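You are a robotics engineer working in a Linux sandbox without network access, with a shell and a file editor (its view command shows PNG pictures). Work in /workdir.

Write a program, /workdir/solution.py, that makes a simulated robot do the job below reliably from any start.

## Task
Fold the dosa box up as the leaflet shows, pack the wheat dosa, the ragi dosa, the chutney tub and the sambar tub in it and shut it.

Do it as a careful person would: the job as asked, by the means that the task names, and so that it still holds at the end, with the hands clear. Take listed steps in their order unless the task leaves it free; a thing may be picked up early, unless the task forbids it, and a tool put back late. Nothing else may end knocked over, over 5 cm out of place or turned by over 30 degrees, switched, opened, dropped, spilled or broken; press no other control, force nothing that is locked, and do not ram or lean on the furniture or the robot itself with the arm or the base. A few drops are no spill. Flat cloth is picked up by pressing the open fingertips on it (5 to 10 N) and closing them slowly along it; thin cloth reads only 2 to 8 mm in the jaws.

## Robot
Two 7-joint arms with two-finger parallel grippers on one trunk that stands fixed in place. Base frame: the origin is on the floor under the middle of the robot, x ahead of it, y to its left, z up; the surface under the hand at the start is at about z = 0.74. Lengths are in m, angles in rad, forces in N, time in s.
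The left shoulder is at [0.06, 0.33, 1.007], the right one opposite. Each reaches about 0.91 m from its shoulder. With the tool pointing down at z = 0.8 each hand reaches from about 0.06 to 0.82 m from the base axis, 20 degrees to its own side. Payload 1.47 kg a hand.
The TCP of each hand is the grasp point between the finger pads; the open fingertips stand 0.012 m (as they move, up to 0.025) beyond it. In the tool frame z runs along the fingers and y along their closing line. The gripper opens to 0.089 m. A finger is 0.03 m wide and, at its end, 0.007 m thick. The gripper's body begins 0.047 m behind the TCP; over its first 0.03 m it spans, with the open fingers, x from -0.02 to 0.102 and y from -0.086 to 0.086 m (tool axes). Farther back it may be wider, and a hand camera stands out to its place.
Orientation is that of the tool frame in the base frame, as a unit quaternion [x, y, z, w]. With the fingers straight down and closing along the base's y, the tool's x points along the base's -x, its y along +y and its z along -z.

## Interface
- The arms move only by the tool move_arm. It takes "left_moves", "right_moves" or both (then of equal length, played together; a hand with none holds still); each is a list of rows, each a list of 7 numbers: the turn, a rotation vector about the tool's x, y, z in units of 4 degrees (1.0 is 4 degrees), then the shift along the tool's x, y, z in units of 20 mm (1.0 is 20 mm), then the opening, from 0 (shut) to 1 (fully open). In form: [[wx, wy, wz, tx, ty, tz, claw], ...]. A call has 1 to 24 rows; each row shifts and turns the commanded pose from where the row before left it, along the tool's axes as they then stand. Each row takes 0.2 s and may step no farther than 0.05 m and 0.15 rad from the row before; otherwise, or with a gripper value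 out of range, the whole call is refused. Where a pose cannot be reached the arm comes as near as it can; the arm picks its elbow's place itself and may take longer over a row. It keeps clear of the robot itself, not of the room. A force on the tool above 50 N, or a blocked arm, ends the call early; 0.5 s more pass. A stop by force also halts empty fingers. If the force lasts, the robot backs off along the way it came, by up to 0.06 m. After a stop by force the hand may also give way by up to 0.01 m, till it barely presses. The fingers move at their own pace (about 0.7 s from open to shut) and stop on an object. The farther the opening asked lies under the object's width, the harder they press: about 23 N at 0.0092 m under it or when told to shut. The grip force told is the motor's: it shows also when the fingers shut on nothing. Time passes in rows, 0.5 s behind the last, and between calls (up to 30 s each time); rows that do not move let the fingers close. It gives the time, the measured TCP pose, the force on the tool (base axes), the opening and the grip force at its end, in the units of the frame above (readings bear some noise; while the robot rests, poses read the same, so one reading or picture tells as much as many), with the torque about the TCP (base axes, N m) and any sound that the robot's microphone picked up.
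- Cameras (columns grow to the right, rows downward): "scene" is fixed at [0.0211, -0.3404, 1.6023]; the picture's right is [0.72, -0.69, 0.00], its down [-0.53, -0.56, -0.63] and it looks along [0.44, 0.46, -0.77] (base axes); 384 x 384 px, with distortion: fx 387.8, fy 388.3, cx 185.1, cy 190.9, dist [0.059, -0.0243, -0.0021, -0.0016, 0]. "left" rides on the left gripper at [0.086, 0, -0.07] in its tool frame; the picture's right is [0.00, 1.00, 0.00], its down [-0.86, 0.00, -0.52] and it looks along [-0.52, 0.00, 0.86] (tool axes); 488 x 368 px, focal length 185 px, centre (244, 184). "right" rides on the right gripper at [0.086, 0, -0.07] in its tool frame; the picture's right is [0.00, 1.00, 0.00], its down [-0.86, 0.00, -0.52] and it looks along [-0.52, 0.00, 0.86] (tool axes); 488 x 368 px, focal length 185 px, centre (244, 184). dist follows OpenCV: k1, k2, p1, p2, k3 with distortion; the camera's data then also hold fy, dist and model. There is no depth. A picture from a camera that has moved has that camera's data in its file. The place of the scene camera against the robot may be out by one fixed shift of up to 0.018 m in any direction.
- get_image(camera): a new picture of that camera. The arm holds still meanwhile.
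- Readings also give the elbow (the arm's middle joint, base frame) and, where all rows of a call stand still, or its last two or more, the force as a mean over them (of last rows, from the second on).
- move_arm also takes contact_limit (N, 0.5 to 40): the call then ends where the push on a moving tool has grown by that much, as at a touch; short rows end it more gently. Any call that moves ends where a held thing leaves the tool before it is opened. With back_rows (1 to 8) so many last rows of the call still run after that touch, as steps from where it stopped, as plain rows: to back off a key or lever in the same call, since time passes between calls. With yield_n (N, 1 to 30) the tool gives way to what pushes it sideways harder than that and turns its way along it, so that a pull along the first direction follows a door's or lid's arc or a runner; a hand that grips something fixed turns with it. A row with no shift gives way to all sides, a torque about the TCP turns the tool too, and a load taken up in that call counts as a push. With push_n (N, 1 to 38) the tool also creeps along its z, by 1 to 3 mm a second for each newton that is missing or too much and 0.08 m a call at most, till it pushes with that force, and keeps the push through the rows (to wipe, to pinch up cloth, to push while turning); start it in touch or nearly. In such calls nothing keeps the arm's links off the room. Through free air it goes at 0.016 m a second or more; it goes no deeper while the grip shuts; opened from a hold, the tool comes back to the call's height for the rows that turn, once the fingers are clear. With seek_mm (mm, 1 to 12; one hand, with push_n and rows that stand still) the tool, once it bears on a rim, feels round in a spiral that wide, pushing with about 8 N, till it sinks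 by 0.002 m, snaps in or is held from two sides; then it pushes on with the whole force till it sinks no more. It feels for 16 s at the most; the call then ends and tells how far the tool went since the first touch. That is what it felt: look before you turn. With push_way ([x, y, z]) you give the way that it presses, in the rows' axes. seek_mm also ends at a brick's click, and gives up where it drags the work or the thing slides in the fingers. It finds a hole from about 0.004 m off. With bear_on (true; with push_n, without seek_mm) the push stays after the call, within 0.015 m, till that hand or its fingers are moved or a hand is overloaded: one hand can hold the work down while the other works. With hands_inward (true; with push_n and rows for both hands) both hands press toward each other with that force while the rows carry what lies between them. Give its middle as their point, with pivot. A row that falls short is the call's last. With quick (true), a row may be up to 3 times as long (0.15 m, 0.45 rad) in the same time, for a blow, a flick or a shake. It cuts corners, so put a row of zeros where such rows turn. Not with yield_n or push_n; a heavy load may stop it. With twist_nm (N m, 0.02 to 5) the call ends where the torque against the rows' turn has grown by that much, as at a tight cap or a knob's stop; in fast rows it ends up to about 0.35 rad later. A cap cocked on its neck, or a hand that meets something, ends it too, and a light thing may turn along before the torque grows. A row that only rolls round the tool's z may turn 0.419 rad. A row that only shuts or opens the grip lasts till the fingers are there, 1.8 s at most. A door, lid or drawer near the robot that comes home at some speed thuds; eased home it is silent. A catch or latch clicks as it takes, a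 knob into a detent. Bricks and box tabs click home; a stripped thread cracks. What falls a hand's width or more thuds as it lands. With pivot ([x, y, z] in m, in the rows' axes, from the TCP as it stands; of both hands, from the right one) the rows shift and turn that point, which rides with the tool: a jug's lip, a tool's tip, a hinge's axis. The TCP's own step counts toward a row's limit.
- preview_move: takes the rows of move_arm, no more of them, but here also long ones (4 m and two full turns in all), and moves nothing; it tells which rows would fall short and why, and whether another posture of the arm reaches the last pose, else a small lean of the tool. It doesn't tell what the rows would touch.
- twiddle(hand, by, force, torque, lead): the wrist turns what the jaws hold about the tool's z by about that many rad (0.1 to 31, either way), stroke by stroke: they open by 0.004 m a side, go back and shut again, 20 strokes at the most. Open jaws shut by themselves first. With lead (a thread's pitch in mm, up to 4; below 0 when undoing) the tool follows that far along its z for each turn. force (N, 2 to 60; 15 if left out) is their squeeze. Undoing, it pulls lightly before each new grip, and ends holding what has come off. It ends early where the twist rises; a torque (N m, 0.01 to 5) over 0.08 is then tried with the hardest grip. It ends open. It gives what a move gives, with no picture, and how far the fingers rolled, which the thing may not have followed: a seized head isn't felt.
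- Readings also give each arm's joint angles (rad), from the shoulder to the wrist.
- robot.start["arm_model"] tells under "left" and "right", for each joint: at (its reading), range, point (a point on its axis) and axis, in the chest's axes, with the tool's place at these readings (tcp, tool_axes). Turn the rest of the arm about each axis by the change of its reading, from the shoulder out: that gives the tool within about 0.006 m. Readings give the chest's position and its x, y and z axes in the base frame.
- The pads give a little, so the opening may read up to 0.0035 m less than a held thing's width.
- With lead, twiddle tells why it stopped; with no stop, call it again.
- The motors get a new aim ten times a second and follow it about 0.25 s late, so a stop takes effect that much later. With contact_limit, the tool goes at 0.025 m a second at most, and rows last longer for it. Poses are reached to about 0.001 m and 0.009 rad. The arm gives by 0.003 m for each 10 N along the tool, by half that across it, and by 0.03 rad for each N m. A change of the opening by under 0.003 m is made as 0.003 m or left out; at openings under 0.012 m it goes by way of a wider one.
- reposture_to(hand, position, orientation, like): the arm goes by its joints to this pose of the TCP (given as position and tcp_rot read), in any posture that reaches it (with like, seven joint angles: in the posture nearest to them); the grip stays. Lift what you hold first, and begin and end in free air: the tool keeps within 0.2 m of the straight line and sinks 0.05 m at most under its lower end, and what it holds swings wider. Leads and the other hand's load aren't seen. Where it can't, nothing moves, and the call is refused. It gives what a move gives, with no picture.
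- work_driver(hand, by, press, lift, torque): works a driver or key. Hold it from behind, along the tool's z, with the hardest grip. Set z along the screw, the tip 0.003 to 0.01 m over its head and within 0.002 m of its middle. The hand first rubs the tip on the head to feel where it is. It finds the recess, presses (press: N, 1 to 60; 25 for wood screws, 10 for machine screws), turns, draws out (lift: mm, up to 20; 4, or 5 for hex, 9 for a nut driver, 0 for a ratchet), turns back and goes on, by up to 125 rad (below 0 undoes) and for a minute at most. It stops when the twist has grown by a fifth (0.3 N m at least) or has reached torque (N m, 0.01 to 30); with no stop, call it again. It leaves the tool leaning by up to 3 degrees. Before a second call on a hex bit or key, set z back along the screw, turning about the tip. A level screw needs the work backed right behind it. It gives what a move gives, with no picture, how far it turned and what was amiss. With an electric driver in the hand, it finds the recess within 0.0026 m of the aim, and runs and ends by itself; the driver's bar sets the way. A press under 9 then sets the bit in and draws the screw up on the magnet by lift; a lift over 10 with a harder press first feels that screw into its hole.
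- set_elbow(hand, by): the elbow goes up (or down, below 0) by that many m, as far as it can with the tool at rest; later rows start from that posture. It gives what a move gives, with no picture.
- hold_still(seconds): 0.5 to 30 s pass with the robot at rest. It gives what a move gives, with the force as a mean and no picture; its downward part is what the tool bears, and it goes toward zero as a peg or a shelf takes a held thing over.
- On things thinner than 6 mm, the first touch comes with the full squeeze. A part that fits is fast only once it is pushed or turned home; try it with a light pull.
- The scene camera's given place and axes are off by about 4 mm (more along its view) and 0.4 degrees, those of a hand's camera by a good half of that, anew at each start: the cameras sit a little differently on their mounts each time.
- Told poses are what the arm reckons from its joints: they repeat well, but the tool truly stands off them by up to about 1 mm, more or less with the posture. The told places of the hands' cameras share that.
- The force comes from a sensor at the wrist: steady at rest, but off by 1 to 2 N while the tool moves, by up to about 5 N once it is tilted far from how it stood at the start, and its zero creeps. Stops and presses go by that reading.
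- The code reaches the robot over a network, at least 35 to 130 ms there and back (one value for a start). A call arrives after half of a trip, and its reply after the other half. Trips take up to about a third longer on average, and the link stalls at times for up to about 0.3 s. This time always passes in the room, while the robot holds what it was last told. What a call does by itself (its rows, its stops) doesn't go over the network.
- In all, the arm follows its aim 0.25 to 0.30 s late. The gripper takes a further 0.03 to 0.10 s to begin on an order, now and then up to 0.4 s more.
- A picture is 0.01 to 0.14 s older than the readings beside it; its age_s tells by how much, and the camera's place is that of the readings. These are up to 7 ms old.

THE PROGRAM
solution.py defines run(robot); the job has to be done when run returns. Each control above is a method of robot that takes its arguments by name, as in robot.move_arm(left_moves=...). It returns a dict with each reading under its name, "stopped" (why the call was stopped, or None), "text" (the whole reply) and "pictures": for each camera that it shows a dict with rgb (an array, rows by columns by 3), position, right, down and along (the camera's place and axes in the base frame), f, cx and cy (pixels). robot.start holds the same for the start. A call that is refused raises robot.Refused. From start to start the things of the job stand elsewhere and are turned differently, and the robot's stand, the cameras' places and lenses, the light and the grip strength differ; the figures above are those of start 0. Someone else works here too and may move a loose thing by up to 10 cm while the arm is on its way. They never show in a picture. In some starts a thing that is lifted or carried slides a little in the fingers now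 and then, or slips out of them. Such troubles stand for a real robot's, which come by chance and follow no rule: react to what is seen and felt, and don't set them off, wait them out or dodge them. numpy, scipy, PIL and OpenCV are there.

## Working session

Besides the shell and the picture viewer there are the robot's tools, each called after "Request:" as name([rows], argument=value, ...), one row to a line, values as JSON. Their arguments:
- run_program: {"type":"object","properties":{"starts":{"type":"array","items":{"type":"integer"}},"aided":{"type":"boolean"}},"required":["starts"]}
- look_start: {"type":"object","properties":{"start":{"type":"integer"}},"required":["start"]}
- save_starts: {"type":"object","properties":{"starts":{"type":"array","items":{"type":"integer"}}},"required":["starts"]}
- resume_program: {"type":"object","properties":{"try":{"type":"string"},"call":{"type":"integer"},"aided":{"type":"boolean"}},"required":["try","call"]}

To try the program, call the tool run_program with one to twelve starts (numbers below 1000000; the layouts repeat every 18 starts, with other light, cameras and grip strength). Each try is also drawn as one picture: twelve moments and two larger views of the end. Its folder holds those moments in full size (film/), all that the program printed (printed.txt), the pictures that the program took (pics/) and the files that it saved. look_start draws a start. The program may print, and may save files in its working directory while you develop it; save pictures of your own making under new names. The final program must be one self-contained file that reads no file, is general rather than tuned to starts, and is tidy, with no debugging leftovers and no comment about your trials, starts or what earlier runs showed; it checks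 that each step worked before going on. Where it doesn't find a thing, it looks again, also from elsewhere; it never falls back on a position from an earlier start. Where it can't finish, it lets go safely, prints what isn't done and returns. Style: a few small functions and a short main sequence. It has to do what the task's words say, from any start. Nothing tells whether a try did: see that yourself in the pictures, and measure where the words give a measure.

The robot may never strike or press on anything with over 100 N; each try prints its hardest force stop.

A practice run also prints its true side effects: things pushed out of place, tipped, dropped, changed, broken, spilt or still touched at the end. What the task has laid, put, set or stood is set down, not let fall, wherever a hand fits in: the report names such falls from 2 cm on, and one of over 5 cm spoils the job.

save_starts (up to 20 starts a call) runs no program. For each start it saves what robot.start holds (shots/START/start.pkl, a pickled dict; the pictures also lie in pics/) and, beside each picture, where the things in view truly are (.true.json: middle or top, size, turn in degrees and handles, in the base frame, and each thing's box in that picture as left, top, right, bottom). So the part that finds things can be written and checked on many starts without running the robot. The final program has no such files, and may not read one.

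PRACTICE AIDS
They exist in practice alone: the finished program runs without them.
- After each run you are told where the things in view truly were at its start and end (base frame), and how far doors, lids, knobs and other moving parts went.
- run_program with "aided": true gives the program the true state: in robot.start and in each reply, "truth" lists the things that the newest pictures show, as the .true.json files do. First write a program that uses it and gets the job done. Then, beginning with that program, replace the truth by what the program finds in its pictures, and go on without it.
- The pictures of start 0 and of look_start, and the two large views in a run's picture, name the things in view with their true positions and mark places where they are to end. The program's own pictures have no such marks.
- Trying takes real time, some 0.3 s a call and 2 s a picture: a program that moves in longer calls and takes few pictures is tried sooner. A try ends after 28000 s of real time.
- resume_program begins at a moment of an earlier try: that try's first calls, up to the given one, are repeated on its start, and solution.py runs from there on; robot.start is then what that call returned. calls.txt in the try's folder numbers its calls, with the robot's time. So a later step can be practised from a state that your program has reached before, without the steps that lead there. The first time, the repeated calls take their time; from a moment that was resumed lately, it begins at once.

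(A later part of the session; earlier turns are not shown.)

```bash
cd /workdir; cat src/d_plan.py src/e_moves.py; cat dev/off.py
```

```text
# ---------------------------------------------------------------- planning

HOVER, AMPLE = 0.9, 0.02  # the TCP's height between jobs; the margin of reach and room that is enough
PARK = {"left": np.array([0.32, 0.48, 0.97]), "right": np.array([0.40, -0.28, 0.97])}
HERE = np.zeros((1, 3))


def over(pose, height=HOVER):
    return pose._replace(p=np.r_[pose.p[:2], max(pose.p[2], height)])


def parked(arm, up=0.0):
    return Pose(PARK[arm.side] + up * Z, attitude(0), 0.0)


def margins(room, arm, places, poses):
    """How much reach and room an arm has on its way through poses, for the box at each place; and its balls."""
    poses = [over(poses[0]), *poses]
    p = placed(places, np.array([pose.p for pose in poses]))
    R = rot(Z, places[:, 2])[:, None] @ np.array([pose.R for pose in poses])
    q, limits = arm.chain.solve(p.reshape(-1, 3), R.reshape(-1, 3, 3))
    balls = arm.chain.balls(q).reshape(len(places), -1, 4)
    leaps = np.abs(np.diff(q.reshape(len(places), -1, 7), axis=1)).max((1, 2))
    margin = np.minimum(limits.reshape(len(places), -1).min(1), room.around(balls) + 0.01) - (leaps > 2.5)
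    tips = [p + R @ [x, y * (w / 2 + 0.006), tip(w)] for p, R, w in poses for x in (-0.015, 0.015) for y in (-1, 1)]
    low = np.array([point for point in tips if point[2] < TABLE + 0.012])
    if len(low):
        margin = np.minimum(margin, room.ground(placed(places, low)))
    return margin, balls


def options(cell, move, box, places):
    """Each way to make a move (the working arm, how it works, what the other hand does), with its margins."""
    for arm in cell.arms:
        helps = None
        for how in move.ways:
            margin, balls = margins(cell.room, arm, places, move.poses(box, how))
            if not move.helps or margin.max() < -0.02:
                yield margin - (1 if move.helps else 0), arm, how, None
                continue
            helps = helps or [(aid, *margins(cell.room, arm.other, places, move.helping(box, aid))) for aid in move.helps
                              if move.admits(box, aid)]
            for aid, its_margin, its_balls in helps:
                yield np.min([margin, its_margin, gap(balls, its_balls) + 0.015], axis=0), arm, how, aid


def choose(cell, move):
    """The best way to make a move with the box where it is."""
    margin, *choice = max(options(cell, move, cell.box, HERE), key=lambda option: min(option[0][0], 2 * AMPLE))
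    return margin[0], *choice


def place_for(cell, moves, box):
    """The nearest place at which the box, folded like this, can have all these moves made."""
    box, now = Box(folds=box.folds), cell.box.place
    places = np.r_[[now], grid(np.array([0.45, 0.12, 30]), (0.16, 0.24, 78), (0.013, 0.016, 6))]
    cost = np.linalg.norm((places - now) * [1, 1, 0.003], axis=1)
    places, cost = places[np.argsort(cost)], np.sort(cost)
    room = np.minimum(cell.room.ground(placed(places, box.rim()[::4])), places[:, 0] - cell.room.front - 0.025)
    merit = np.full(len(places), -np.inf)
    for some in np.array_split(np.flatnonzero(room > 0), max(np.sum(room > 0) // 150, 1)):
        margin = np.minimum(room[some], AMPLE)
        for move in moves:
            alive = margin - 0.02 * cost[some] > max(merit.max(), -0.02)
            some, margin = some[alive], margin[alive]
            if len(some):
                margin = np.minimum(margin, np.max([o[0] for o in options(cell, move, box, places[some])], axis=0))
        merit[some] = margin - 0.02 * cost[some]
    if merit.max() < -0.015:
        raise Trouble("there is no room on the table to work on the box")
    return places[np.argmax(merit)]


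def is_free(cell, arm, postures, others):
    """Whether the arm keeps as clear on its way through these postures as it is at their ends."""
    path = np.concatenate([np.linspace(a, b, 3 + int(np.abs(b - a).max() / 0.1)) for a, b in zip(postures, postures[1:])])
    balls = arm.chain.balls(path)
    room = [gap(balls, others), np.min(balls[:, :7, 2] - balls[:, :7, 3], axis=1) - TABLE - 0.05]
    if cell.room:
        room += [gap(balls, cell.box.balls()), cell.room.around(balls)]
    return room[0][-1] > -0.025 and all(r.min() > min(r[0], r[-1], 0.03) - 0.008 for r in room)


def posture(arm, pose):
    return arm.chain.solve(pose.p[None], pose.R[None])[0][0]


def route(cell, arm, start, goal, others):
    """Postures that lead an arm from start to goal, or None."""
    ways = [[goal]]
    for up in (0, 0.1):
        early, late = (np.r_[posture(arm, parked(arm, up))[:6], q[6]] for q in (start, goal))
        ways += [[early, goal], [late, goal], [early, late, goal]]
    return next((way for way in ways if is_free(cell, arm, [start, *way], others)), None)


def routes(cell, goals):
    """The steps (arm, posture) that bring the arms to these postures past each other."""
    aside = [(arm, np.r_[posture(arm, parked(arm))[:6], arm.read("joint angles")[6]]) for arm in goals]
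    for first in [[], *[[step] for step in aside], aside]:
        for order in (list(goals.items()), list(goals.items())[::-1]):
            now, steps = {arm: arm.read("joint angles") for arm in cell.arms}, []
            for arm, goal in first + order:
                way = route(cell, arm, now[arm], goal, arm.other.chain.balls(now[arm.other][None])[0])
                if way is None:
                    break
                steps += [(arm, q) for q in way]
                now[arm] = goal
            else:
                return steps
    raise Trouble("the arms find no free way")


def travel(cell, goals):
    """Bring hands over their poses, high enough to clear the box."""
    height = max(HOVER, cell.box.rim()[:, 2].max() + 0.05)
    for arm in goals:
        if arm.aim.p[2] < height - 0.005:
            arm.go(over(arm.aim, height))
    for arm, q in routes(cell, {arm: posture(arm, over(pose, height)) for arm, pose in goals.items()}):
        if np.abs(q - arm.read("joint angles")).max() > 0.03:
            points, _, tool = arm.chain.forward(q[None])
            arm.call("reposture_to", hand=arm.side, position=points[0, 7].tolist(),
                     orientation=Rot.from_matrix(tool[0]).as_quat().tolist(), like=q.tolist())
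            arm.sync()
    for arm, pose in goals.items():
        if abs(arm.aim.w - pose.w) > 0.002:
            arm.go(Pose(w=pose.w))


# ---------------------------------------------------------------- the moves

class Move:
    """One piece of work: its ways, the working hand's chief poses in each, and how it is performed."""

    ways, helps = [None], []

    def outcome(self, box):
        """The box as it should be afterwards, and the folds to measure with the angles they may have."""
        return box, {}


class Held(Move):
    """A move for which the other hand presses the card onto the table at one of some spots."""

    push = np.zeros(3)

    def hold_at(self, *spots):
        self.helps = list(product(spots, range(0, 360, 45)))

    def helping(self, box, aid):
        spot, toward = aid
        R = box.attitude(toward, toward, 15)
        return [tips_at(box.at(*spot, CARD + 0.006), R, 0.0)]

    def admits(self, box, aid):
        p, R, _ = self.helping(box, aid)[0]
        return gap(np.c_[p + Chain.HAND[1:, :3] @ R.T, Chain.HAND[1:, 3]], box.balls()) > -0.005

    def brace(self, arm, box, aid):
        arm.go(*self.helping(box, aid))
        arm.bear(box.R @ self.push)


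class Fork:
    """Poses of open fingers whose narrow sides face a crease: r runs outward from it, z up from the table."""

    WIDTH = 0.05

    def __init__(self, box, name, inward, along):
        panel = PANELS[name]
        self.out, self.along = box.R @ heading(panel.out), box.R @ heading(panel.out + 90)
        self.o = box.at(*panel.hinge, 0) + along * self.along
        self.R, self.side = box.attitude(panel.out + 180 * inward), 1 if inward else -1

    def pose(self, r, z, finger=0, roll=0.0, yaw=0.0):
        across = finger * (self.WIDTH / 2 + 0.0025)
        return tips_at(self.o + r * self.out + across * self.along + z * Z, rot(Z, yaw) @ rot(self.out, roll) @ self.R,
                       self.WIDTH, 0.015 * self.side, across * np.sign(self.along @ self.R[:, 1]))

    def arc(self, radius, deg):
        """Against the outer face of the panel, which stands at this angle."""
        return self.pose(radius * cos(deg) + CARD / 2 * sin(deg), CARD / 2 * (1 - cos(deg)) + radius * sin(deg))

    def offset(self, arm, *place):
        return arm.pose().p - self.pose(*place).p


def press_edge(arm, fork, length, first, push):
    """Feel for the table beside a panel, then press one finger on the panel's edge; gives how far out that was."""
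    arm.go(fork.pose(length + 0.009, 0.005, *first))
    arm.sync()
    arm.run(fork.pose(length + 0.009, -0.004, *first), step=0.001, contact_limit=3)
    floor = fork.offset(arm, length + 0.009, 0, *first)[2]
    if floor > 0.002:
        raise Trouble("the fingers did not come down on the table")
    arm.sync()
    rises = 0.0003 * push["push_n"] * max((arm.aim.p - arm.chain.shoulder) @ fork.out, 0)  # as the arm gives
    fork.o = fork.o + (floor - rises) * Z
    arm.go(fork.pose(length + 0.009, 0.0002 + rises, *first), fork.pose(length + 0.002, 0.0002 + rises, *first))
    arm.go(fork.pose(length + 0.002, 0.0002, *first), STAY, STAY, **push)
    for _ in range(5):
        felt = fork.offset(arm, length, 0, *first) @ fork.out
        if felt < -0.008:
            break
        if arm.force() @ fork.out > 0.75 * push["push_n"]:
            return felt
        arm.go(STAY, STAY, STAY, **push)
    raise Trouble("the finger missed the card's edge")


def lift_edge(arm, fork, length, force, rise):
    """Raise a flat panel: one finger presses on its edge and rises, then the other takes over from lower down."""
    roll, yaw = np.degrees(np.array([rise, 0.0035]) / (fork.WIDTH + 0.005))
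    push = dict(push_n=force, push_way=[fork.side, 0, 0])
    felt = press_edge(arm, fork, length, (1, 0, yaw), push)

    def out(z):
        return 0.002 + np.sqrt(length ** 2 - z ** 2)

    arm.go(*[fork.pose(out(rise * t), 0.0002 + 1.06 * rise * t, 1, roll * t, yaw)
             for t in (0.05, 0.15, 0.3, 0.5, 0.75, 1)], **push)
    arm.go(*[fork.pose(out(rise), 0.0002 + 1.06 * rise, 1, roll, yaw * t) for t in (0.5, 0)],
           *[fork.pose(out(rise), 0.0008, -1, roll, -yaw * t) for t in (0.3, 0.6, 1)], **push)
    heights = rise + (length * sin(48) - rise) * np.linspace(0, 1, 8 + int(length / 0.018))[1:] ** (1 + 1.6 * length)
    arm.go(*[fork.pose(out(z), z - rise + 0.0008, -1, roll * max(0, 1 - k / 3), -yaw * np.clip(2 - k / 3, 0, 1))
             for k, z in enumerate(heights, 1)], **push)
    arm.sync()
    fork.o = fork.o + felt * fork.out


class Crease(Held):
    """Raise a panel and bend it so far past its angle that it springs back to it."""

    def __init__(self, name, length, force, peak, dwell, rest, spots, shifts=(0,)):
        self.name, self.length, self.force, self.peak, self.dwell, self.rest = name, length, force, peak, dwell, rest
        self.ways = [(inward, along) for along in shifts for inward in (False, True)]
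        self.push = -4 * heading(PANELS[name].out)
        self.hold_at(*spots)

    def poses(self, box, how):
        fork = Fork(box, self.name, *how)
        return [fork.pose(self.length + 0.009, 0.005), fork.arc(self.length - 0.01, self.peak)]

    def perform(self, arm, box, how):
        fork, radius, angle = Fork(box, self.name, *how), self.length - 0.0095, box.folds.get(self.name, 0)
        if angle < 40:
            lift_edge(arm, fork, self.length, self.force, 0.005 if self.length < 0.06 else 0.01)
        else:
            arm.go(fork.pose(self.length + 0.009, 0.03), fork.arc(radius, min(angle - 15, 50)), step=0.02)
        way = [fork.arc(radius, a) for a in np.linspace(65, self.peak, 2 + int((self.peak - 65) / 20))]
        arm.go(*way, step=0.008)
        arm.wait(self.dwell)
        arm.go(*way[::-1], fork.pose(self.length, self.length + 0.01), step=0.02)

    def outcome(self, box):
        ears = {name: -16 for name, panel in PANELS.items() if panel.parent == self.name and "ear" in name}
        return box.folded({self.name: self.rest, **ears}), {self.name: np.arange(0.01, 115, 2.5)}


class Ears(Held):
    """Swing a standing side's two ears in with the shut fingers, then set the side upright again."""

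    def __init__(self, half):
        self.g, self.half, self.peaks = HALVES[half], half, {"front": 145, "back": 145}
        self.ways = [90 * self.g, -90 * self.g]
        self.hold_at((0, -0.035 * self.g), (0.03, -0.035 * self.g), (-0.03, -0.035 * self.g))

    def ear(self, box, camera, end, deg, z=0.01):
        u = 0.0833 + 0.036 * cos(deg) + 0.0015 * sin(deg) + 0.0065 * np.tanh(4 * sin(deg))
        v = 0.1022 - 0.036 * sin(deg) + 0.0015 * cos(deg) + 0.015 * np.tanh(4 * cos(deg))
        return tips_at(box.at(end * u, self.g * v, z), box.attitude(camera, 90 - 90 * end, 6), 0.0)

    def poses(self, box, camera):
        return [self.ear(box, camera, end, deg) for end in (-1, 1) for deg in (-40, 75, 145)]

    def perform(self, arm, box, camera):
        for ear, peak in self.peaks.items():
            def at(deg, z=0.01):
                return self.ear(box, camera, 1 if ear == "back" else -1, deg, z)
            arm.go(at(-40, 0.075), at(-40), step=0.03)
            arm.go(*map(at, (-15, 10, 35, 60, 75, 90, 105, 120, 133, peak)), step=0.01)
            arm.wait(4)
            arm.go(*map(at, (120, 105, 90, 75, 65)), at(60, 0.075), step=0.02)
        way = [tips_at(box.at(0, self.g * (SIDE + 0.015 + r), z), box.attitude(camera), 0.0)
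               for r, z in ((0.025, 0.075), (0.025, 0.035), (0.01, 0.035), (0, 0.035))]
        arm.go(*way[:3])
        arm.run(way[3], step=0.003, contact_limit=3)
        arm.go(*way[1::-1])

    def outcome(self, box):
        ears = [f"{self.half} {ear} ear" for ear in ("front", "back")]
        return box.folded(dict.fromkeys(ears, 83)), dict.fromkeys(ears, np.arange(-20, 125, 3.5))


class Roll(Held):
    """Push the raised front wall upright, roll the inner wall down behind it and press its tabs home."""

    ways = [90, -90]
    OVER = ((92, 62, 0), (66, 70, 0), (40, 86, 0), (8, 93, 0), (-10, 92, 0), (-23, 85, 0), (-25, 72, 0), (-27, 52, 0))
    DOWN = ((-26, 52, 42), (-27, 44, 38), (-26, 36, 33), (-26, 28, 29), (-27, 17, 29), (-27, 10, 29), (-21, 10, 22.5))
    LOCKED = dict.fromkeys(["front wall", "wall top", "inner wall", "left side", "right side",
                            "left front ear", "right front ear"], 90)

    def __init__(self):
        self.push, self.clicks = 2 * X, 0
        self.hold_at((0.035, -0.035), (0.035, 0.035), (0.05, 0))

    def finger(self, box, camera, r, z, w):
        """The inner fingertip r outside the front crease and z over the table, in mm."""
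        return tips_at(box.at(-END - (r + w / 2) / 1000, 0, z / 1000), box.attitude(camera), w / 1000)

    def poses(self, box, camera):
        return [self.finger(box, camera, *spot) for spot in (self.OVER[0], self.OVER[-1], (-27, 13, 29))]

    def perform(self, arm, box, camera):
        def at(r, z, w):
            return self.finger(box, camera, r, z, w)

        arm.go(at(*self.OVER[0]))
        arm.go(*[at(*spot) for spot in self.OVER[1:]], step=0.008)
        arm.go(*[at(*spot) for spot in self.DOWN], step=0.003)
        for r, z in ((-17, 11), (-13, 11), (-8.5, 11)):
            arm.go(Pose(at(r, z, 1.5 - r).p, None, 0.0), STAY, STAY)
        arm.go(Pose(w=0.04))
        arm.go(at(-23, 70, 40), at(-3.5, 75, 0), STAY, STAY, at(-3.5, 56, 0))
        for _ in range(3):
            arm.go(*[STAY] * 4, push_n=25)
            self.clicks += sum(line.count("click") for line in re.findall(r"heard:.*", arm.readings["text"]))
            if self.clicks >= 2 or arm.force()[2] > 22:
                break
        arm.sync()

    def outcome(self, box):
        return box.folded(self.LOCKED if self.clicks else {"front wall": 52, "wall top": 57, "inner wall": 31}), {}


def pinch(box, how, lean, tipped, w, back=0.0):
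    """The fingers round a side wall of the tray, which is tipped backward by an angle."""
    g, camera = how
    turn, hinge = rot(box.R[:, 1], tipped), box.at(END, 0, CARD / 2)
    p, R, _ = tips_at(box.at(0.02 * lean / 45, g * SIDE, 0.019), box.attitude(camera, 180, lean), 0.0)
    return Pose(hinge + turn @ (p - back * R[:, 2] - hinge), turn @ R, w)


def grasp_wall(arm, open_pose):
    arm.go(open_pose, step=0.02)
    arm.go(Pose(w=0.0015))
    if not 0.001 < arm.pose().w < 0.006:
        raise Trouble("the fingers did not get hold of the side wall")


class Slide(Move):
    """Take the box by a standing side and slide it to another place."""

    def __init__(self, box, goal):
        self.goal = goal
        self.ways = [(g, camera) for half, g in HALVES.items() for camera in (0, 180)
                     if box.folds.get(half + " side", 0) > 70]

    def poses(self, box, how):
        return [pinch(Box(place), how, 0, 0, 0.035) for place in np.linspace(box.place, self.goal, 4)]

    def perform(self, arm, box, how):
        way = self.poses(box, how)
        grasp_wall(arm, way[0])
        arm.go(*[pose._replace(w=None) for pose in way[1:]], STAY, step=0.015)
        arm.go(Pose(w=0.035))

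    def outcome(self, box):
        return Box(self.goal, box.folds), {}


class Tip(Move):
    """Take the tray by a side and turn it about the back wall's crease, while the lid lies on the table."""

    ways = [(-1, 0), (1, 0)]

    def __init__(self, *angles):
        self.angles = angles

    def poses(self, box, how):
        start = box.folds.get("base", 0)
        return [pinch(box, how, 45, start, 0.035, 0.05), *[pinch(box, how, 45, a, 0.035) for a in (start, *self.angles)]]

    def perform(self, arm, box, how):
        near, around = self.poses(box, how)[:2]
        arm.go(near)
        grasp_wall(arm, around)
        for start, end in zip((box.folds.get("base", 0), *self.angles), self.angles):
            arm.go(*[pinch(box, how, 45, a, None) for a in np.linspace(start, end, 2 + int(abs(end - start) / 7))[1:]])
            arm.wait(2)
        arm.go(Pose(w=0.035))
        arm.go(pinch(box, how, 45, self.angles[-1], 0.035, 0.05))

    def outcome(self, box):
        if self.angles[-1]:
            return box.folded({"base": 32, "back wall": 32}), {"base": np.arange(10, 60, 1.5)}
        return box.folded({"base": 0, "back wall": 24, "lid": -1}), {"back wall": np.arange(5, 50, 1.5)}


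def on_lid(box, phi, a):
    """A point of the lid's outer face, a from its crease, when lid and back wall together are turned by phi."""
    wall = min(90, phi - np.interp(phi, (35, 95), (0, 7)))
    return box.at(END + WALL * cos(wall) + a * cos(phi) + CARD / 2 * sin(phi), 0,
                  CARD / 2 + WALL * sin(wall) + a * sin(phi) - CARD / 2 * cos(phi))


class Shut(Move):
    """One hand swings the lid over and backs the back wall; the other stops the box and guides the flap in."""

    ways, helps = [90, -90], [180, 0]

    def forward(self, box, R):
        """Which way the tool's y runs toward the box's front."""
        return -np.sign(R[:, 1] @ box.R[:, 0])

    def ridge(self, box, camera, phi, away=0.0):
        """The shut fingers' back against the ridge between lid and flap."""
        lean, up = np.interp(phi, (21, 41), (12, 22)), np.interp(phi, (21, 41), (0.03, 0.02))
        R = box.attitude(camera, 0, lean)
        return tips_at(on_lid(box, phi, 0.164) + away * box.R[:, 0] + up * R[:, 2], R, 0.0,
                       y=self.forward(box, R) * (0.0055 + 0.2 * up))

    def face(self, box, camera, phi, a, lean, w):
        """The front fingertip on the lid."""
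        R = box.attitude(camera, 0, lean)
        edge = w / 2 + 0.0055 * np.clip((180 - phi - lean) / 10, 0, 1)
        return tips_at(on_lid(box, phi, a), R, w, y=self.forward(box, R) * edge)

    def clamp(self, box, camera, ajar, w, behind):
        """The rear fingertip behind the back wall, the front one on the lid."""
        depth = 0.0065 * cos(ajar) + CARD / 2 - (0.0055 + behind) * sin(ajar)
        R = box.attitude(camera, 0, ajar + np.degrees(np.arcsin(depth / w)))
        return tips_at(box.at(0.088 + behind, 0, 0.043), R, w, y=-self.forward(box, R) * w / 2)

    def stop(self, box, camera, u, z):
        return tips_at(box.at(u - 0.015, 0, z), box.attitude(camera), 0.0)

    def poses(self, box, camera):
        return [self.ridge(box, camera, box.folds["back wall"], 0.03), self.face(box, camera, 95, 0.143, 22, 0.0),
                self.face(box, camera, 122, 0.115, 22, 0.088), self.clamp(box, camera, 0, 0.074, 0)]

    def helping(self, box, camera):
        return [self.stop(box, camera, u, z) for u, z in ((-0.097, 0.035), (-0.118, 0.068))]

    def admits(self, box, camera):
        return True

    def brace(self, arm, box, camera):
        self.camera = camera
        arm.go(self.stop(box, camera, -0.097, 0.035), self.stop(box, camera, -0.089, 0.035), step=0.02)

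    def perform(self, arm, box, camera):
        def guide(*spots, step=0.005):
            arm.other.go(*[self.stop(box, self.camera, *spot) for spot in spots], STAY, step=step)

        start = box.folds["back wall"] + box.folds["lid"]
        arm.go(self.ridge(box, camera, start, 0.03))
        arm.go(*[self.ridge(box, camera, phi) for phi in np.linspace(start, 70, 8)],
               *[self.face(box, camera, phi, 0.143, 22, 0.0) for phi in (82, 95)], step=0.02)
        arm.go(self.face(box, camera, 108, 0.135, 22, 0.088), self.face(box, camera, 122, 0.115, 22, 0.088), step=0.008)
        guide((-0.1, 0.045), (-0.118, 0.068), step=0.04)
        arm.go(*[self.face(box, camera, *spot, 0.088) for spot in ((132, 0.1, 20), (144, 0.085, 18), (154, 0.074, 18))],
               self.clamp(box, camera, 19, 0.088, 0.009), step=0.008)
        box = Box(box.place - 0.004 * box.R[:, 0])
        arm.go(self.clamp(box, camera, 17.5, 0.074, 0), STAY, step=0.0015)
        guide((-0.105, 0.062), (-0.095, 0.06), (-0.085, 0.056), (-0.0755, 0.054))
        arm.go(self.clamp(box, camera, 8, 0.074, 0), STAY, step=0.002)
        guide((-0.09, 0.055), (-0.11, 0.07))
        arm.go(self.clamp(box, camera, -3, 0.074, 0), STAY, STAY, step=0.002)
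        arm.by(box.R @ [0.005, 0, 0.02], step=0.02)

    def outcome(self, box):
        shut = dict.fromkeys(["left back ear", "right back ear", "left wing", "right wing", "flap"], 90)
        return Box(box.place - 0.005 * box.R[:, 0], {**box.folds, **shut, "back wall": 89, "lid": 91}), {"lid": np.arange(30.1, 100, 1.5)}
"""offline helpers: run the program's vision on saved pictures"""
import json,pickle,glob,sys,time
for _f in sorted(glob.glob('/workdir/src/[a-m]_*.py')): exec(open(_f).read())
np.set_printoptions(suppress=True,linewidth=160)
class FakeRobot:
    class Refused(Exception): pass
    def __init__(self,start): self.start=start
    def get_image(self,camera): return {'pictures':self.start['pictures']}
def arms_of(st):
    rb=FakeRobot(st); rd=dict(st); L,R=Arm(rb,rd,'left'),Arm(rb,rd,'right'); L.other,R.other=R,L
    return L,R
def shot(k):
    st=pickle.load(open(f'/workdir/shots/{k}/start.pkl','rb'))
    T={t['name']:t for cc in ('scene','left','right') for t in json.load(open(f'/workdir/shots/{k}/pics/000_{cc}.true.json'))['things']}
    return st,T
def draw(view,box,rgb,k=2,marks=True):
    im=cv2.resize(np.ascontiguousarray(rgb[...,::-1]),None,fx=k,fy=k,interpolation=cv2.INTER_CUBIC)
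    pt=lambda p:tuple(np.round((p+.5)*k-.5).astype(int).tolist())
    P=box.rim(); s=view.shows(P)
    for p in view.pixels(P)[s]: cv2.circle(im,pt(p),1,(255,0,0),-1)
    if marks:
        for p in matches(view,box,3)[2]: cv2.circle(im,pt(p),1,(0,0,255),-1)
    return im
def sheet(ims,cols,out='/tmp/m.png'):
    ims=list(ims)+[ims[0]*0]*(-len(ims)%cols)
    cv2.imwrite(out,np.vstack([np.hstack(ims[i:i+cols]) for i in range(0,len(ims),cols)]))
```

```bash
cd /workdir; cat dev/start0.py | head -150
```

```text
def pickled_start():
    return {'arm_model': {'left': {'at': [-0.42953, 0.28292, 0.68906, 1.69, -0.18815, 1.23604, -2.83738], 'range': [[-3.05433, 3.05433], [-2.02458, 2.05949], [-3.05433, 3.05433], [-0.05236, 3.15905], [-3.05433, 3.05433], [-1.65806, 3.10669], [-3.05433, 3.05433]], 'point': [[0.06, 0.33, 0.0], [0.06, 0.33, 0.0], [0.1344, 0.364, 0.2814], [0.1836, 0.3499, 0.27], [0.5207, 0.26, 0.2296], [0.5207, 0.26, 0.2296], [0.5932, 0.2373, 0.1326]], 'axis': [[0.0, 0.0, -1.0], [-0.4164, 0.9092, 0.0], [-0.2538, -0.1162, -0.9603], [0.2337, 0.956, -0.1774], [-0.9018, 0.2813, 0.3281], [0.2976, 0.9547, -0.0008], [-0.0001, 0.0009, 1.0]], 'slides': [False, False, False, False, False, False, False], 'tcp': [0.5932, 0.2372, -0.0172], 'tool_axes': [[-1.0, -0.002, -0.0001], [-0.002, 1.0, -0.0009], [0.0001, -0.0009, -1.0]]}, 'right': {'at': [1.41686, -0.50056, -0.85451, 2.15112, -0.38013, 1.35123, -2.42793], 'range': [[-3.05433, 3.05433], [-2.02458, 2.05949], [-3.05433, 3.05433], [-0.05236, 3.15905], [-3.05433, 3.05433], [-1.65806, 3.10669], [-3.05433, 3.05433]], 'point': [[0.06, -0.33, 0.0], [0.06, -0.33, 0.0], [0.0385, -0.4689, 0.2571], [0.0822, -0.4451, 0.2736], [0.3655, -0.2376, 0.2694], [0.3655, -0.2376, 0.2694], [0.4229, -0.1878, 0.1724]], 'axis': [[0.0, 0.0, 1.0], [-0.9882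, 0.1533, 0.0], [-0.0735, -0.4742, 0.8773], [-0.5474, 0.7546, 0.3619], [0.7375, 0.6393, -0.2175], [-0.6551, 0.7556, -0.0002], [0.0004, 0.0001, -1.0]], 'slides': [False, False, False, False, False, False, False], 'tcp': [0.423, -0.1878, 0.0226], 'tool_axes': [[-1.0, -0.0006, -0.0004], [-0.0006, 1.0, 0.0001], [0.0004, 0.0001, -1.0]]}}, 'chest axes': [[1.0, 0.0004, 0.0], [-0.0004, 1.0, 0.0], [0.0, 0.0, 1.0]], 'chest position': [-0.0001, 0.0001, 1.0069]}
```

```bash
cd /workdir; cat solution.py | tail -150; ls runs | tail -20; ls runs/045*; ls runs/045*/pics | head -30
```

```text
    A.go(s, *[P(t, 0.0015) for t in (15, 30, 45, 60, 75, 90)], step=0.008); frep(A, s, box, 'up'); A.truth(h)
    A.call('hold_still', seconds=5)
    A.go(s, *[P(t, 0.0015) for t in (75, 62, 55)], (), step=0.008); frep(A, s, box, 'back'); A.truth(h)
    A.go(s, P(55, 0.06, 0.015))
    A.go(s, (A.cmd[s][0] - A.cmd[s][1][:, 2] * 0.07,))
    unbear(A, h)
    A.truth(s)


def bear(A, s, force=33, against=np.zeros(3)):
    """Press the card onto the table and keep pressing, with this sideways force on it."""
    p, R, _ = A.cmd[s]
    flat = np.array([1, 1, 0])
    lean = 0.42 * unit((SHOULDER[s] - p) * flat) - 0.2 * R[:, 2] * flat
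    way = unit(-Z + lean)
    A.go(s, *[()] * 8, push_n=-force * way[2], bear_on=True, push_way=list(R.T @ way))
    print('   bear', s, A.force(s), np.round((A.pose(s)[0] - p) * 1000, 1))
    back = -(-Z + lean) * force * 0.00034
    for _ in range(3):
        miss = (A.force(s) + against) * flat
        if np.linalg.norm(miss) < 2.5:
            break
        A.go(s, (A.cmd[s][0] + miss * 0.0004,), (), (), push_n=force, bear_on=True, push_way=list(R.T @ -Z))
        back -= miss * 0.0004
        print('   bear', s, A.force(s), np.round((A.pose(s)[0] - p) * 1000, 1))
    A.back[s] = back


def unbear(A, s, dz=0.06):
    A.sync(s)
    p = A.cmd[s][0]
    A.go(s, (p + A.back[s] * 0.5,), (p + A.back[s],), (p + A.back[s] + 0.004 * Z,), (p + A.back[s] + dz * Z,), step=0.02)
    print('   unbear', s, np.round(A.back[s] * 1000, 1), np.round((A.pose(s)[0] - p) * 1000, 1))
    A.sync(s)

def walk(A, s, F, L, force, k, rise=0.010, top=48):
    """Raise a flat panel by its edge."""
    roll, yaw = k * np.degrees(rise / (F.w + 0.005)), k * np.degrees(0.0035 / (F.w + 0.005))
    push = dict(push_n=force, push_way=[F.side, 0, 0])
    rep = lambda tag: frep(A, s, F.box, tag)
    A.go(s, F.pose(L + 0.009, -0.004, k, 0, yaw), step=0.001, contact_limit=3)
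    F.o = F.o + Z * (A.pose(s)[0] - F.pose(L + 0.009, 0, k, 0, yaw)[0])[2]
    A.sync(s)
    A.go(s, F.pose(L + 0.009, 0.0002, k, 0, yaw), F.pose(L + 0.002, 0.0002, k, 0, yaw))
    for _ in range(5):
        A.go(s, *[()] * 3, **push); rep('edge')
        if A.force(s) @ F.e > 0.75 * force:
            break
    felt = (A.pose(s)[0] - F.pose(L, 0, k, 0, yaw)[0]) @ F.e
    r = lambda z: 0.002 + np.sqrt(L * L - z * z)
    A.go(s, *[F.pose(r(rise * t), 0.0002 + 1.06 * rise * t, k, roll * t, yaw) for t in (0.05, 0.15, 0.3, 0.5, 0.75, 1)], **push); rep('rolled')
    A.go(s, *[F.pose(r(rise), 0.0002 + 1.06 * rise, k, roll, yaw * t) for t in (0.5, 0)],
         *[F.pose(r(rise), 0.0008, -k, roll, -yaw * t) for t in (0.3, 0.6, 1)], **push); rep('passed')
    n = 8 + int(L / 0.018)
    zs = rise + (L * np.sin(np.radians(top)) - rise) * np.linspace(0, 1, n)[1:] ** (1 + 1.6 * L)
    A.go(s, *[F.pose(r(z), z - rise + 0.0008, -k, roll * max(0, 1 - (i + 1) / 3), -yaw * np.clip(2 - (i + 1) / 3, 0, 1)) for i, z in enumerate(zs)], **push); rep('ridden')
    A.sync(s)
    F.o = F.o + felt * F.e



def tipped(box, deg, w, out=0.0):
    R = box.att(0, 180, 45)
    p = box.at(0.02, -0.1015, 0.018) - R[:, 2] * (tip(0) + out)
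    H, T = box.at(0.0865, 0, 0.0015), rot(box.R[:, 1], deg)
    return H + T @ (p - H), T @ R, w


def pack(A, box, T, name, u, v, soft):
    s = 'right'
    it = T[name]
    cam = box.yaw + 180 + ((it['yaw'] - box.yaw + 90) % 180 - 90 if soft else 0)
    p = np.r_[it['centre'][:2], 0.7503 + 0.004 + tip(0.033 if soft else 0.05)]
    w0 = 0.052 if soft else 0.07
    reach(A, 0.85, **{s: (p, attitude(cam), w0), 'left': parked('left')} if name == 'wheat dosa' else {s: (p, attitude(cam), w0)})
    for w in np.arange(0.0365 if soft else 0.0535, 0.02, -0.0031):
        A.go(s, (None, None, w), ())
        if A.last['right_gripper_force'] > (2.5 if soft else 6):
            break
    A.go(s, (p + 0.06 * Z,), (), (), step=0.02, carrying=True); print(name, 'ask %.1f' % (w * 1000), 'lifted', A.last['right_grip_width'], A.last['right_gripper_force'], A.force(s))
    q = box.at(u, v, 0.003 + p[2] - 0.7503)
    A.go(s, (np.r_[q[:2], p[2] + 0.06], box.att(180)), (q + 0.01 * Z,), step=0.025, carrying=True)
    A.go(s, (q,), (), step=0.004, carrying=True); print('set', A.force(s))
    A.go(s, (None, None, w + 0.012))
    A.go(s, (q + 0.08 * Z,))



def hinge_split(phi):
    t1 = min(90, phi - np.interp(phi, (35, 95), (0, 7)))
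    return t1, phi - t1


def lid_pose(box, phi, a, lean, w=0.0, v=0.0, du=0.0):
    """The front fingertip on the lid's outer face, a from its hinge."""
    R = box.att(90, 0, lean)
    u, z = lid_point(*hinge_split(phi), a, -0.0015)
    front = -np.sign(R[:, 1] @ box.R[:, 0])
    edge = w / 2 + 0.0055 * np.clip((180 - phi - lean) / 10, 0, 1)
    return box.at(u + du, v, z) - R @ [0, front * edge, tip(w)], R, w


def ridge_pose(box, phi, lean, up, du=0.0):
    R = box.att(90, 0, lean)
    u, z = lid_point(*hinge_split(phi), 0.164, -0.0015)
    front = -np.sign(R[:, 1] @ box.R[:, 0])
    return box.at(u + du, 0, z) - R @ [0, front * (0.0055 + 0.2 * up), tip(0) - up], R, 0


def clamp(box, psi, w, gap, z=0.043):
    """The rear fingertip behind the back wall, the front one on the lid, which stands open by psi."""
    a = np.radians(psi)
    depth = (0.0495 - z) * np.cos(a) + 0.0015 - (0.0015 + gap) * np.sin(a)
    R = box.att(90, 0, psi + np.degrees(np.arcsin(depth / w)))
    return box.at(0.088 + gap, 0, z) - R @ [0, np.sign(R[:, 1] @ box.R[:, 0]) * w / 2, tip(w)], R, w


def shut(A, box):
    s, h = 'left', 'right'
    R = box.att(180)
    S = lambda u, z: (box.at(u, 0, z) - R @ [-0.015, 0, tip(0)], R, 0)
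    A.go(h, S(-0.097, 0.075), S(-0.095, 0.035), step=0.02)
    reach(A, 0.9, **{s: ridge_pose(box, 21, 8, 0.03, 0.035)})
    A.go(h, S(-0.089, 0.035))
    A.go(s, *[ridge_pose(box, *f) for f in ((21, 12, 0.03), (27, 15, 0.027), (33, 18, 0.024), (41, 22, 0.02), (50, 22, 0.02), (60, 22, 0.02), (70, 22, 0.02))],
         *[lid_pose(box, f, 0.143, 22) for f in (82, 95)], step=0.02)
    frep(A, s, box, 'up'); A.truth(h)
    A.go(s, lid_pose(box, 108, 0.135, 22, 0.088), lid_pose(box, 122, 0.115, 22, 0.088), step=0.008)
    frep(A, s, box, 'over'); A.truth(h)
    A.go(h, S(-0.1, 0.045), S(-0.118, 0.068))
    A.go(s, *[lid_pose(box, *f, 0.088) for f in ((132, 0.1, 20), (144, 0.085, 18), (154, 0.074, 18))], clamp(box, 19, 0.088, 0.009), step=0.008)
    frep(A, s, box, 'near'); A.truth(s)
    box = Box(box.at(-0.004, 0, 0), box.yaw)
    A.go(s, clamp(box, 17.5, 0.074, 0), (), step=0.0015)
    frep(A, s, box, 'backstop'); A.truth(s)
    A.go(h, S(-0.105, 0.062), S(-0.095, 0.060), S(-0.085, 0.056), (), step=0.005); frep(A, h, box, 'half'); A.truth(s)
    A.go(h, S(-0.0755, 0.054), (), step=0.005); frep(A, h, box, 'tucked'); A.truth(h)
    A.go(s, clamp(box, 8, 0.074, 0), (), step=0.002); frep(A, s, box, 'entered'); A.truth(h)
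    A.go(h, S(-0.09, 0.055), S(-0.11, 0.07), step=0.005); A.truth(h)
    A.go(s, clamp(box, -3, 0.074, 0), (), step=0.002); frep(A, s, box, 'home'); A.truth(s)
    A.go(s, (), (), (), push_n=12, push_way=list(A.cmd[s][1].T @ -Z)); frep(A, s, box, 'pressed'); A.truth(s)
    A.call('hold_still', seconds=3)
    A.sync(s)
    A.go(s, (A.cmd[s][0] + box.R @ [0.005, 0, 0.02],), (A.cmd[s][0] + box.R @ [0.01, 0, 0.13],), step=0.02); A.truth(s)
    A.call('hold_still', seconds=10); A.truth(h)

def run(robot):
    A = setup(robot)
    box = true_box(A, 'right')
    shut(A, box)
026_start0
027_start0
028_start0
029_start0
030_start0
031_start0
032_start0
033_start0
034_start0
035_start0
036_start0
037_start0
038_start0
039_start0
040_start0
041_start0
042_start0
043_start0
044_start0
045_start0
calls.txt
film
film.png
pics
printed.txt
solution.py
333_right.json
333_right.png
334_right.json
334_right.png
341_right.json
341_right.png
343_right.json
343_right.png
346_left.json
346_left.png
348_left.json
348_left.png
351_left.json
351_left.png
353_right.json
353_right.png
355_right.json
355_right.png
357_right.json
357_right.png
359_left.json
359_left.png
361_left.json
361_left.png
365_left.json
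365_left.png
368_right.json
368_right.png
```

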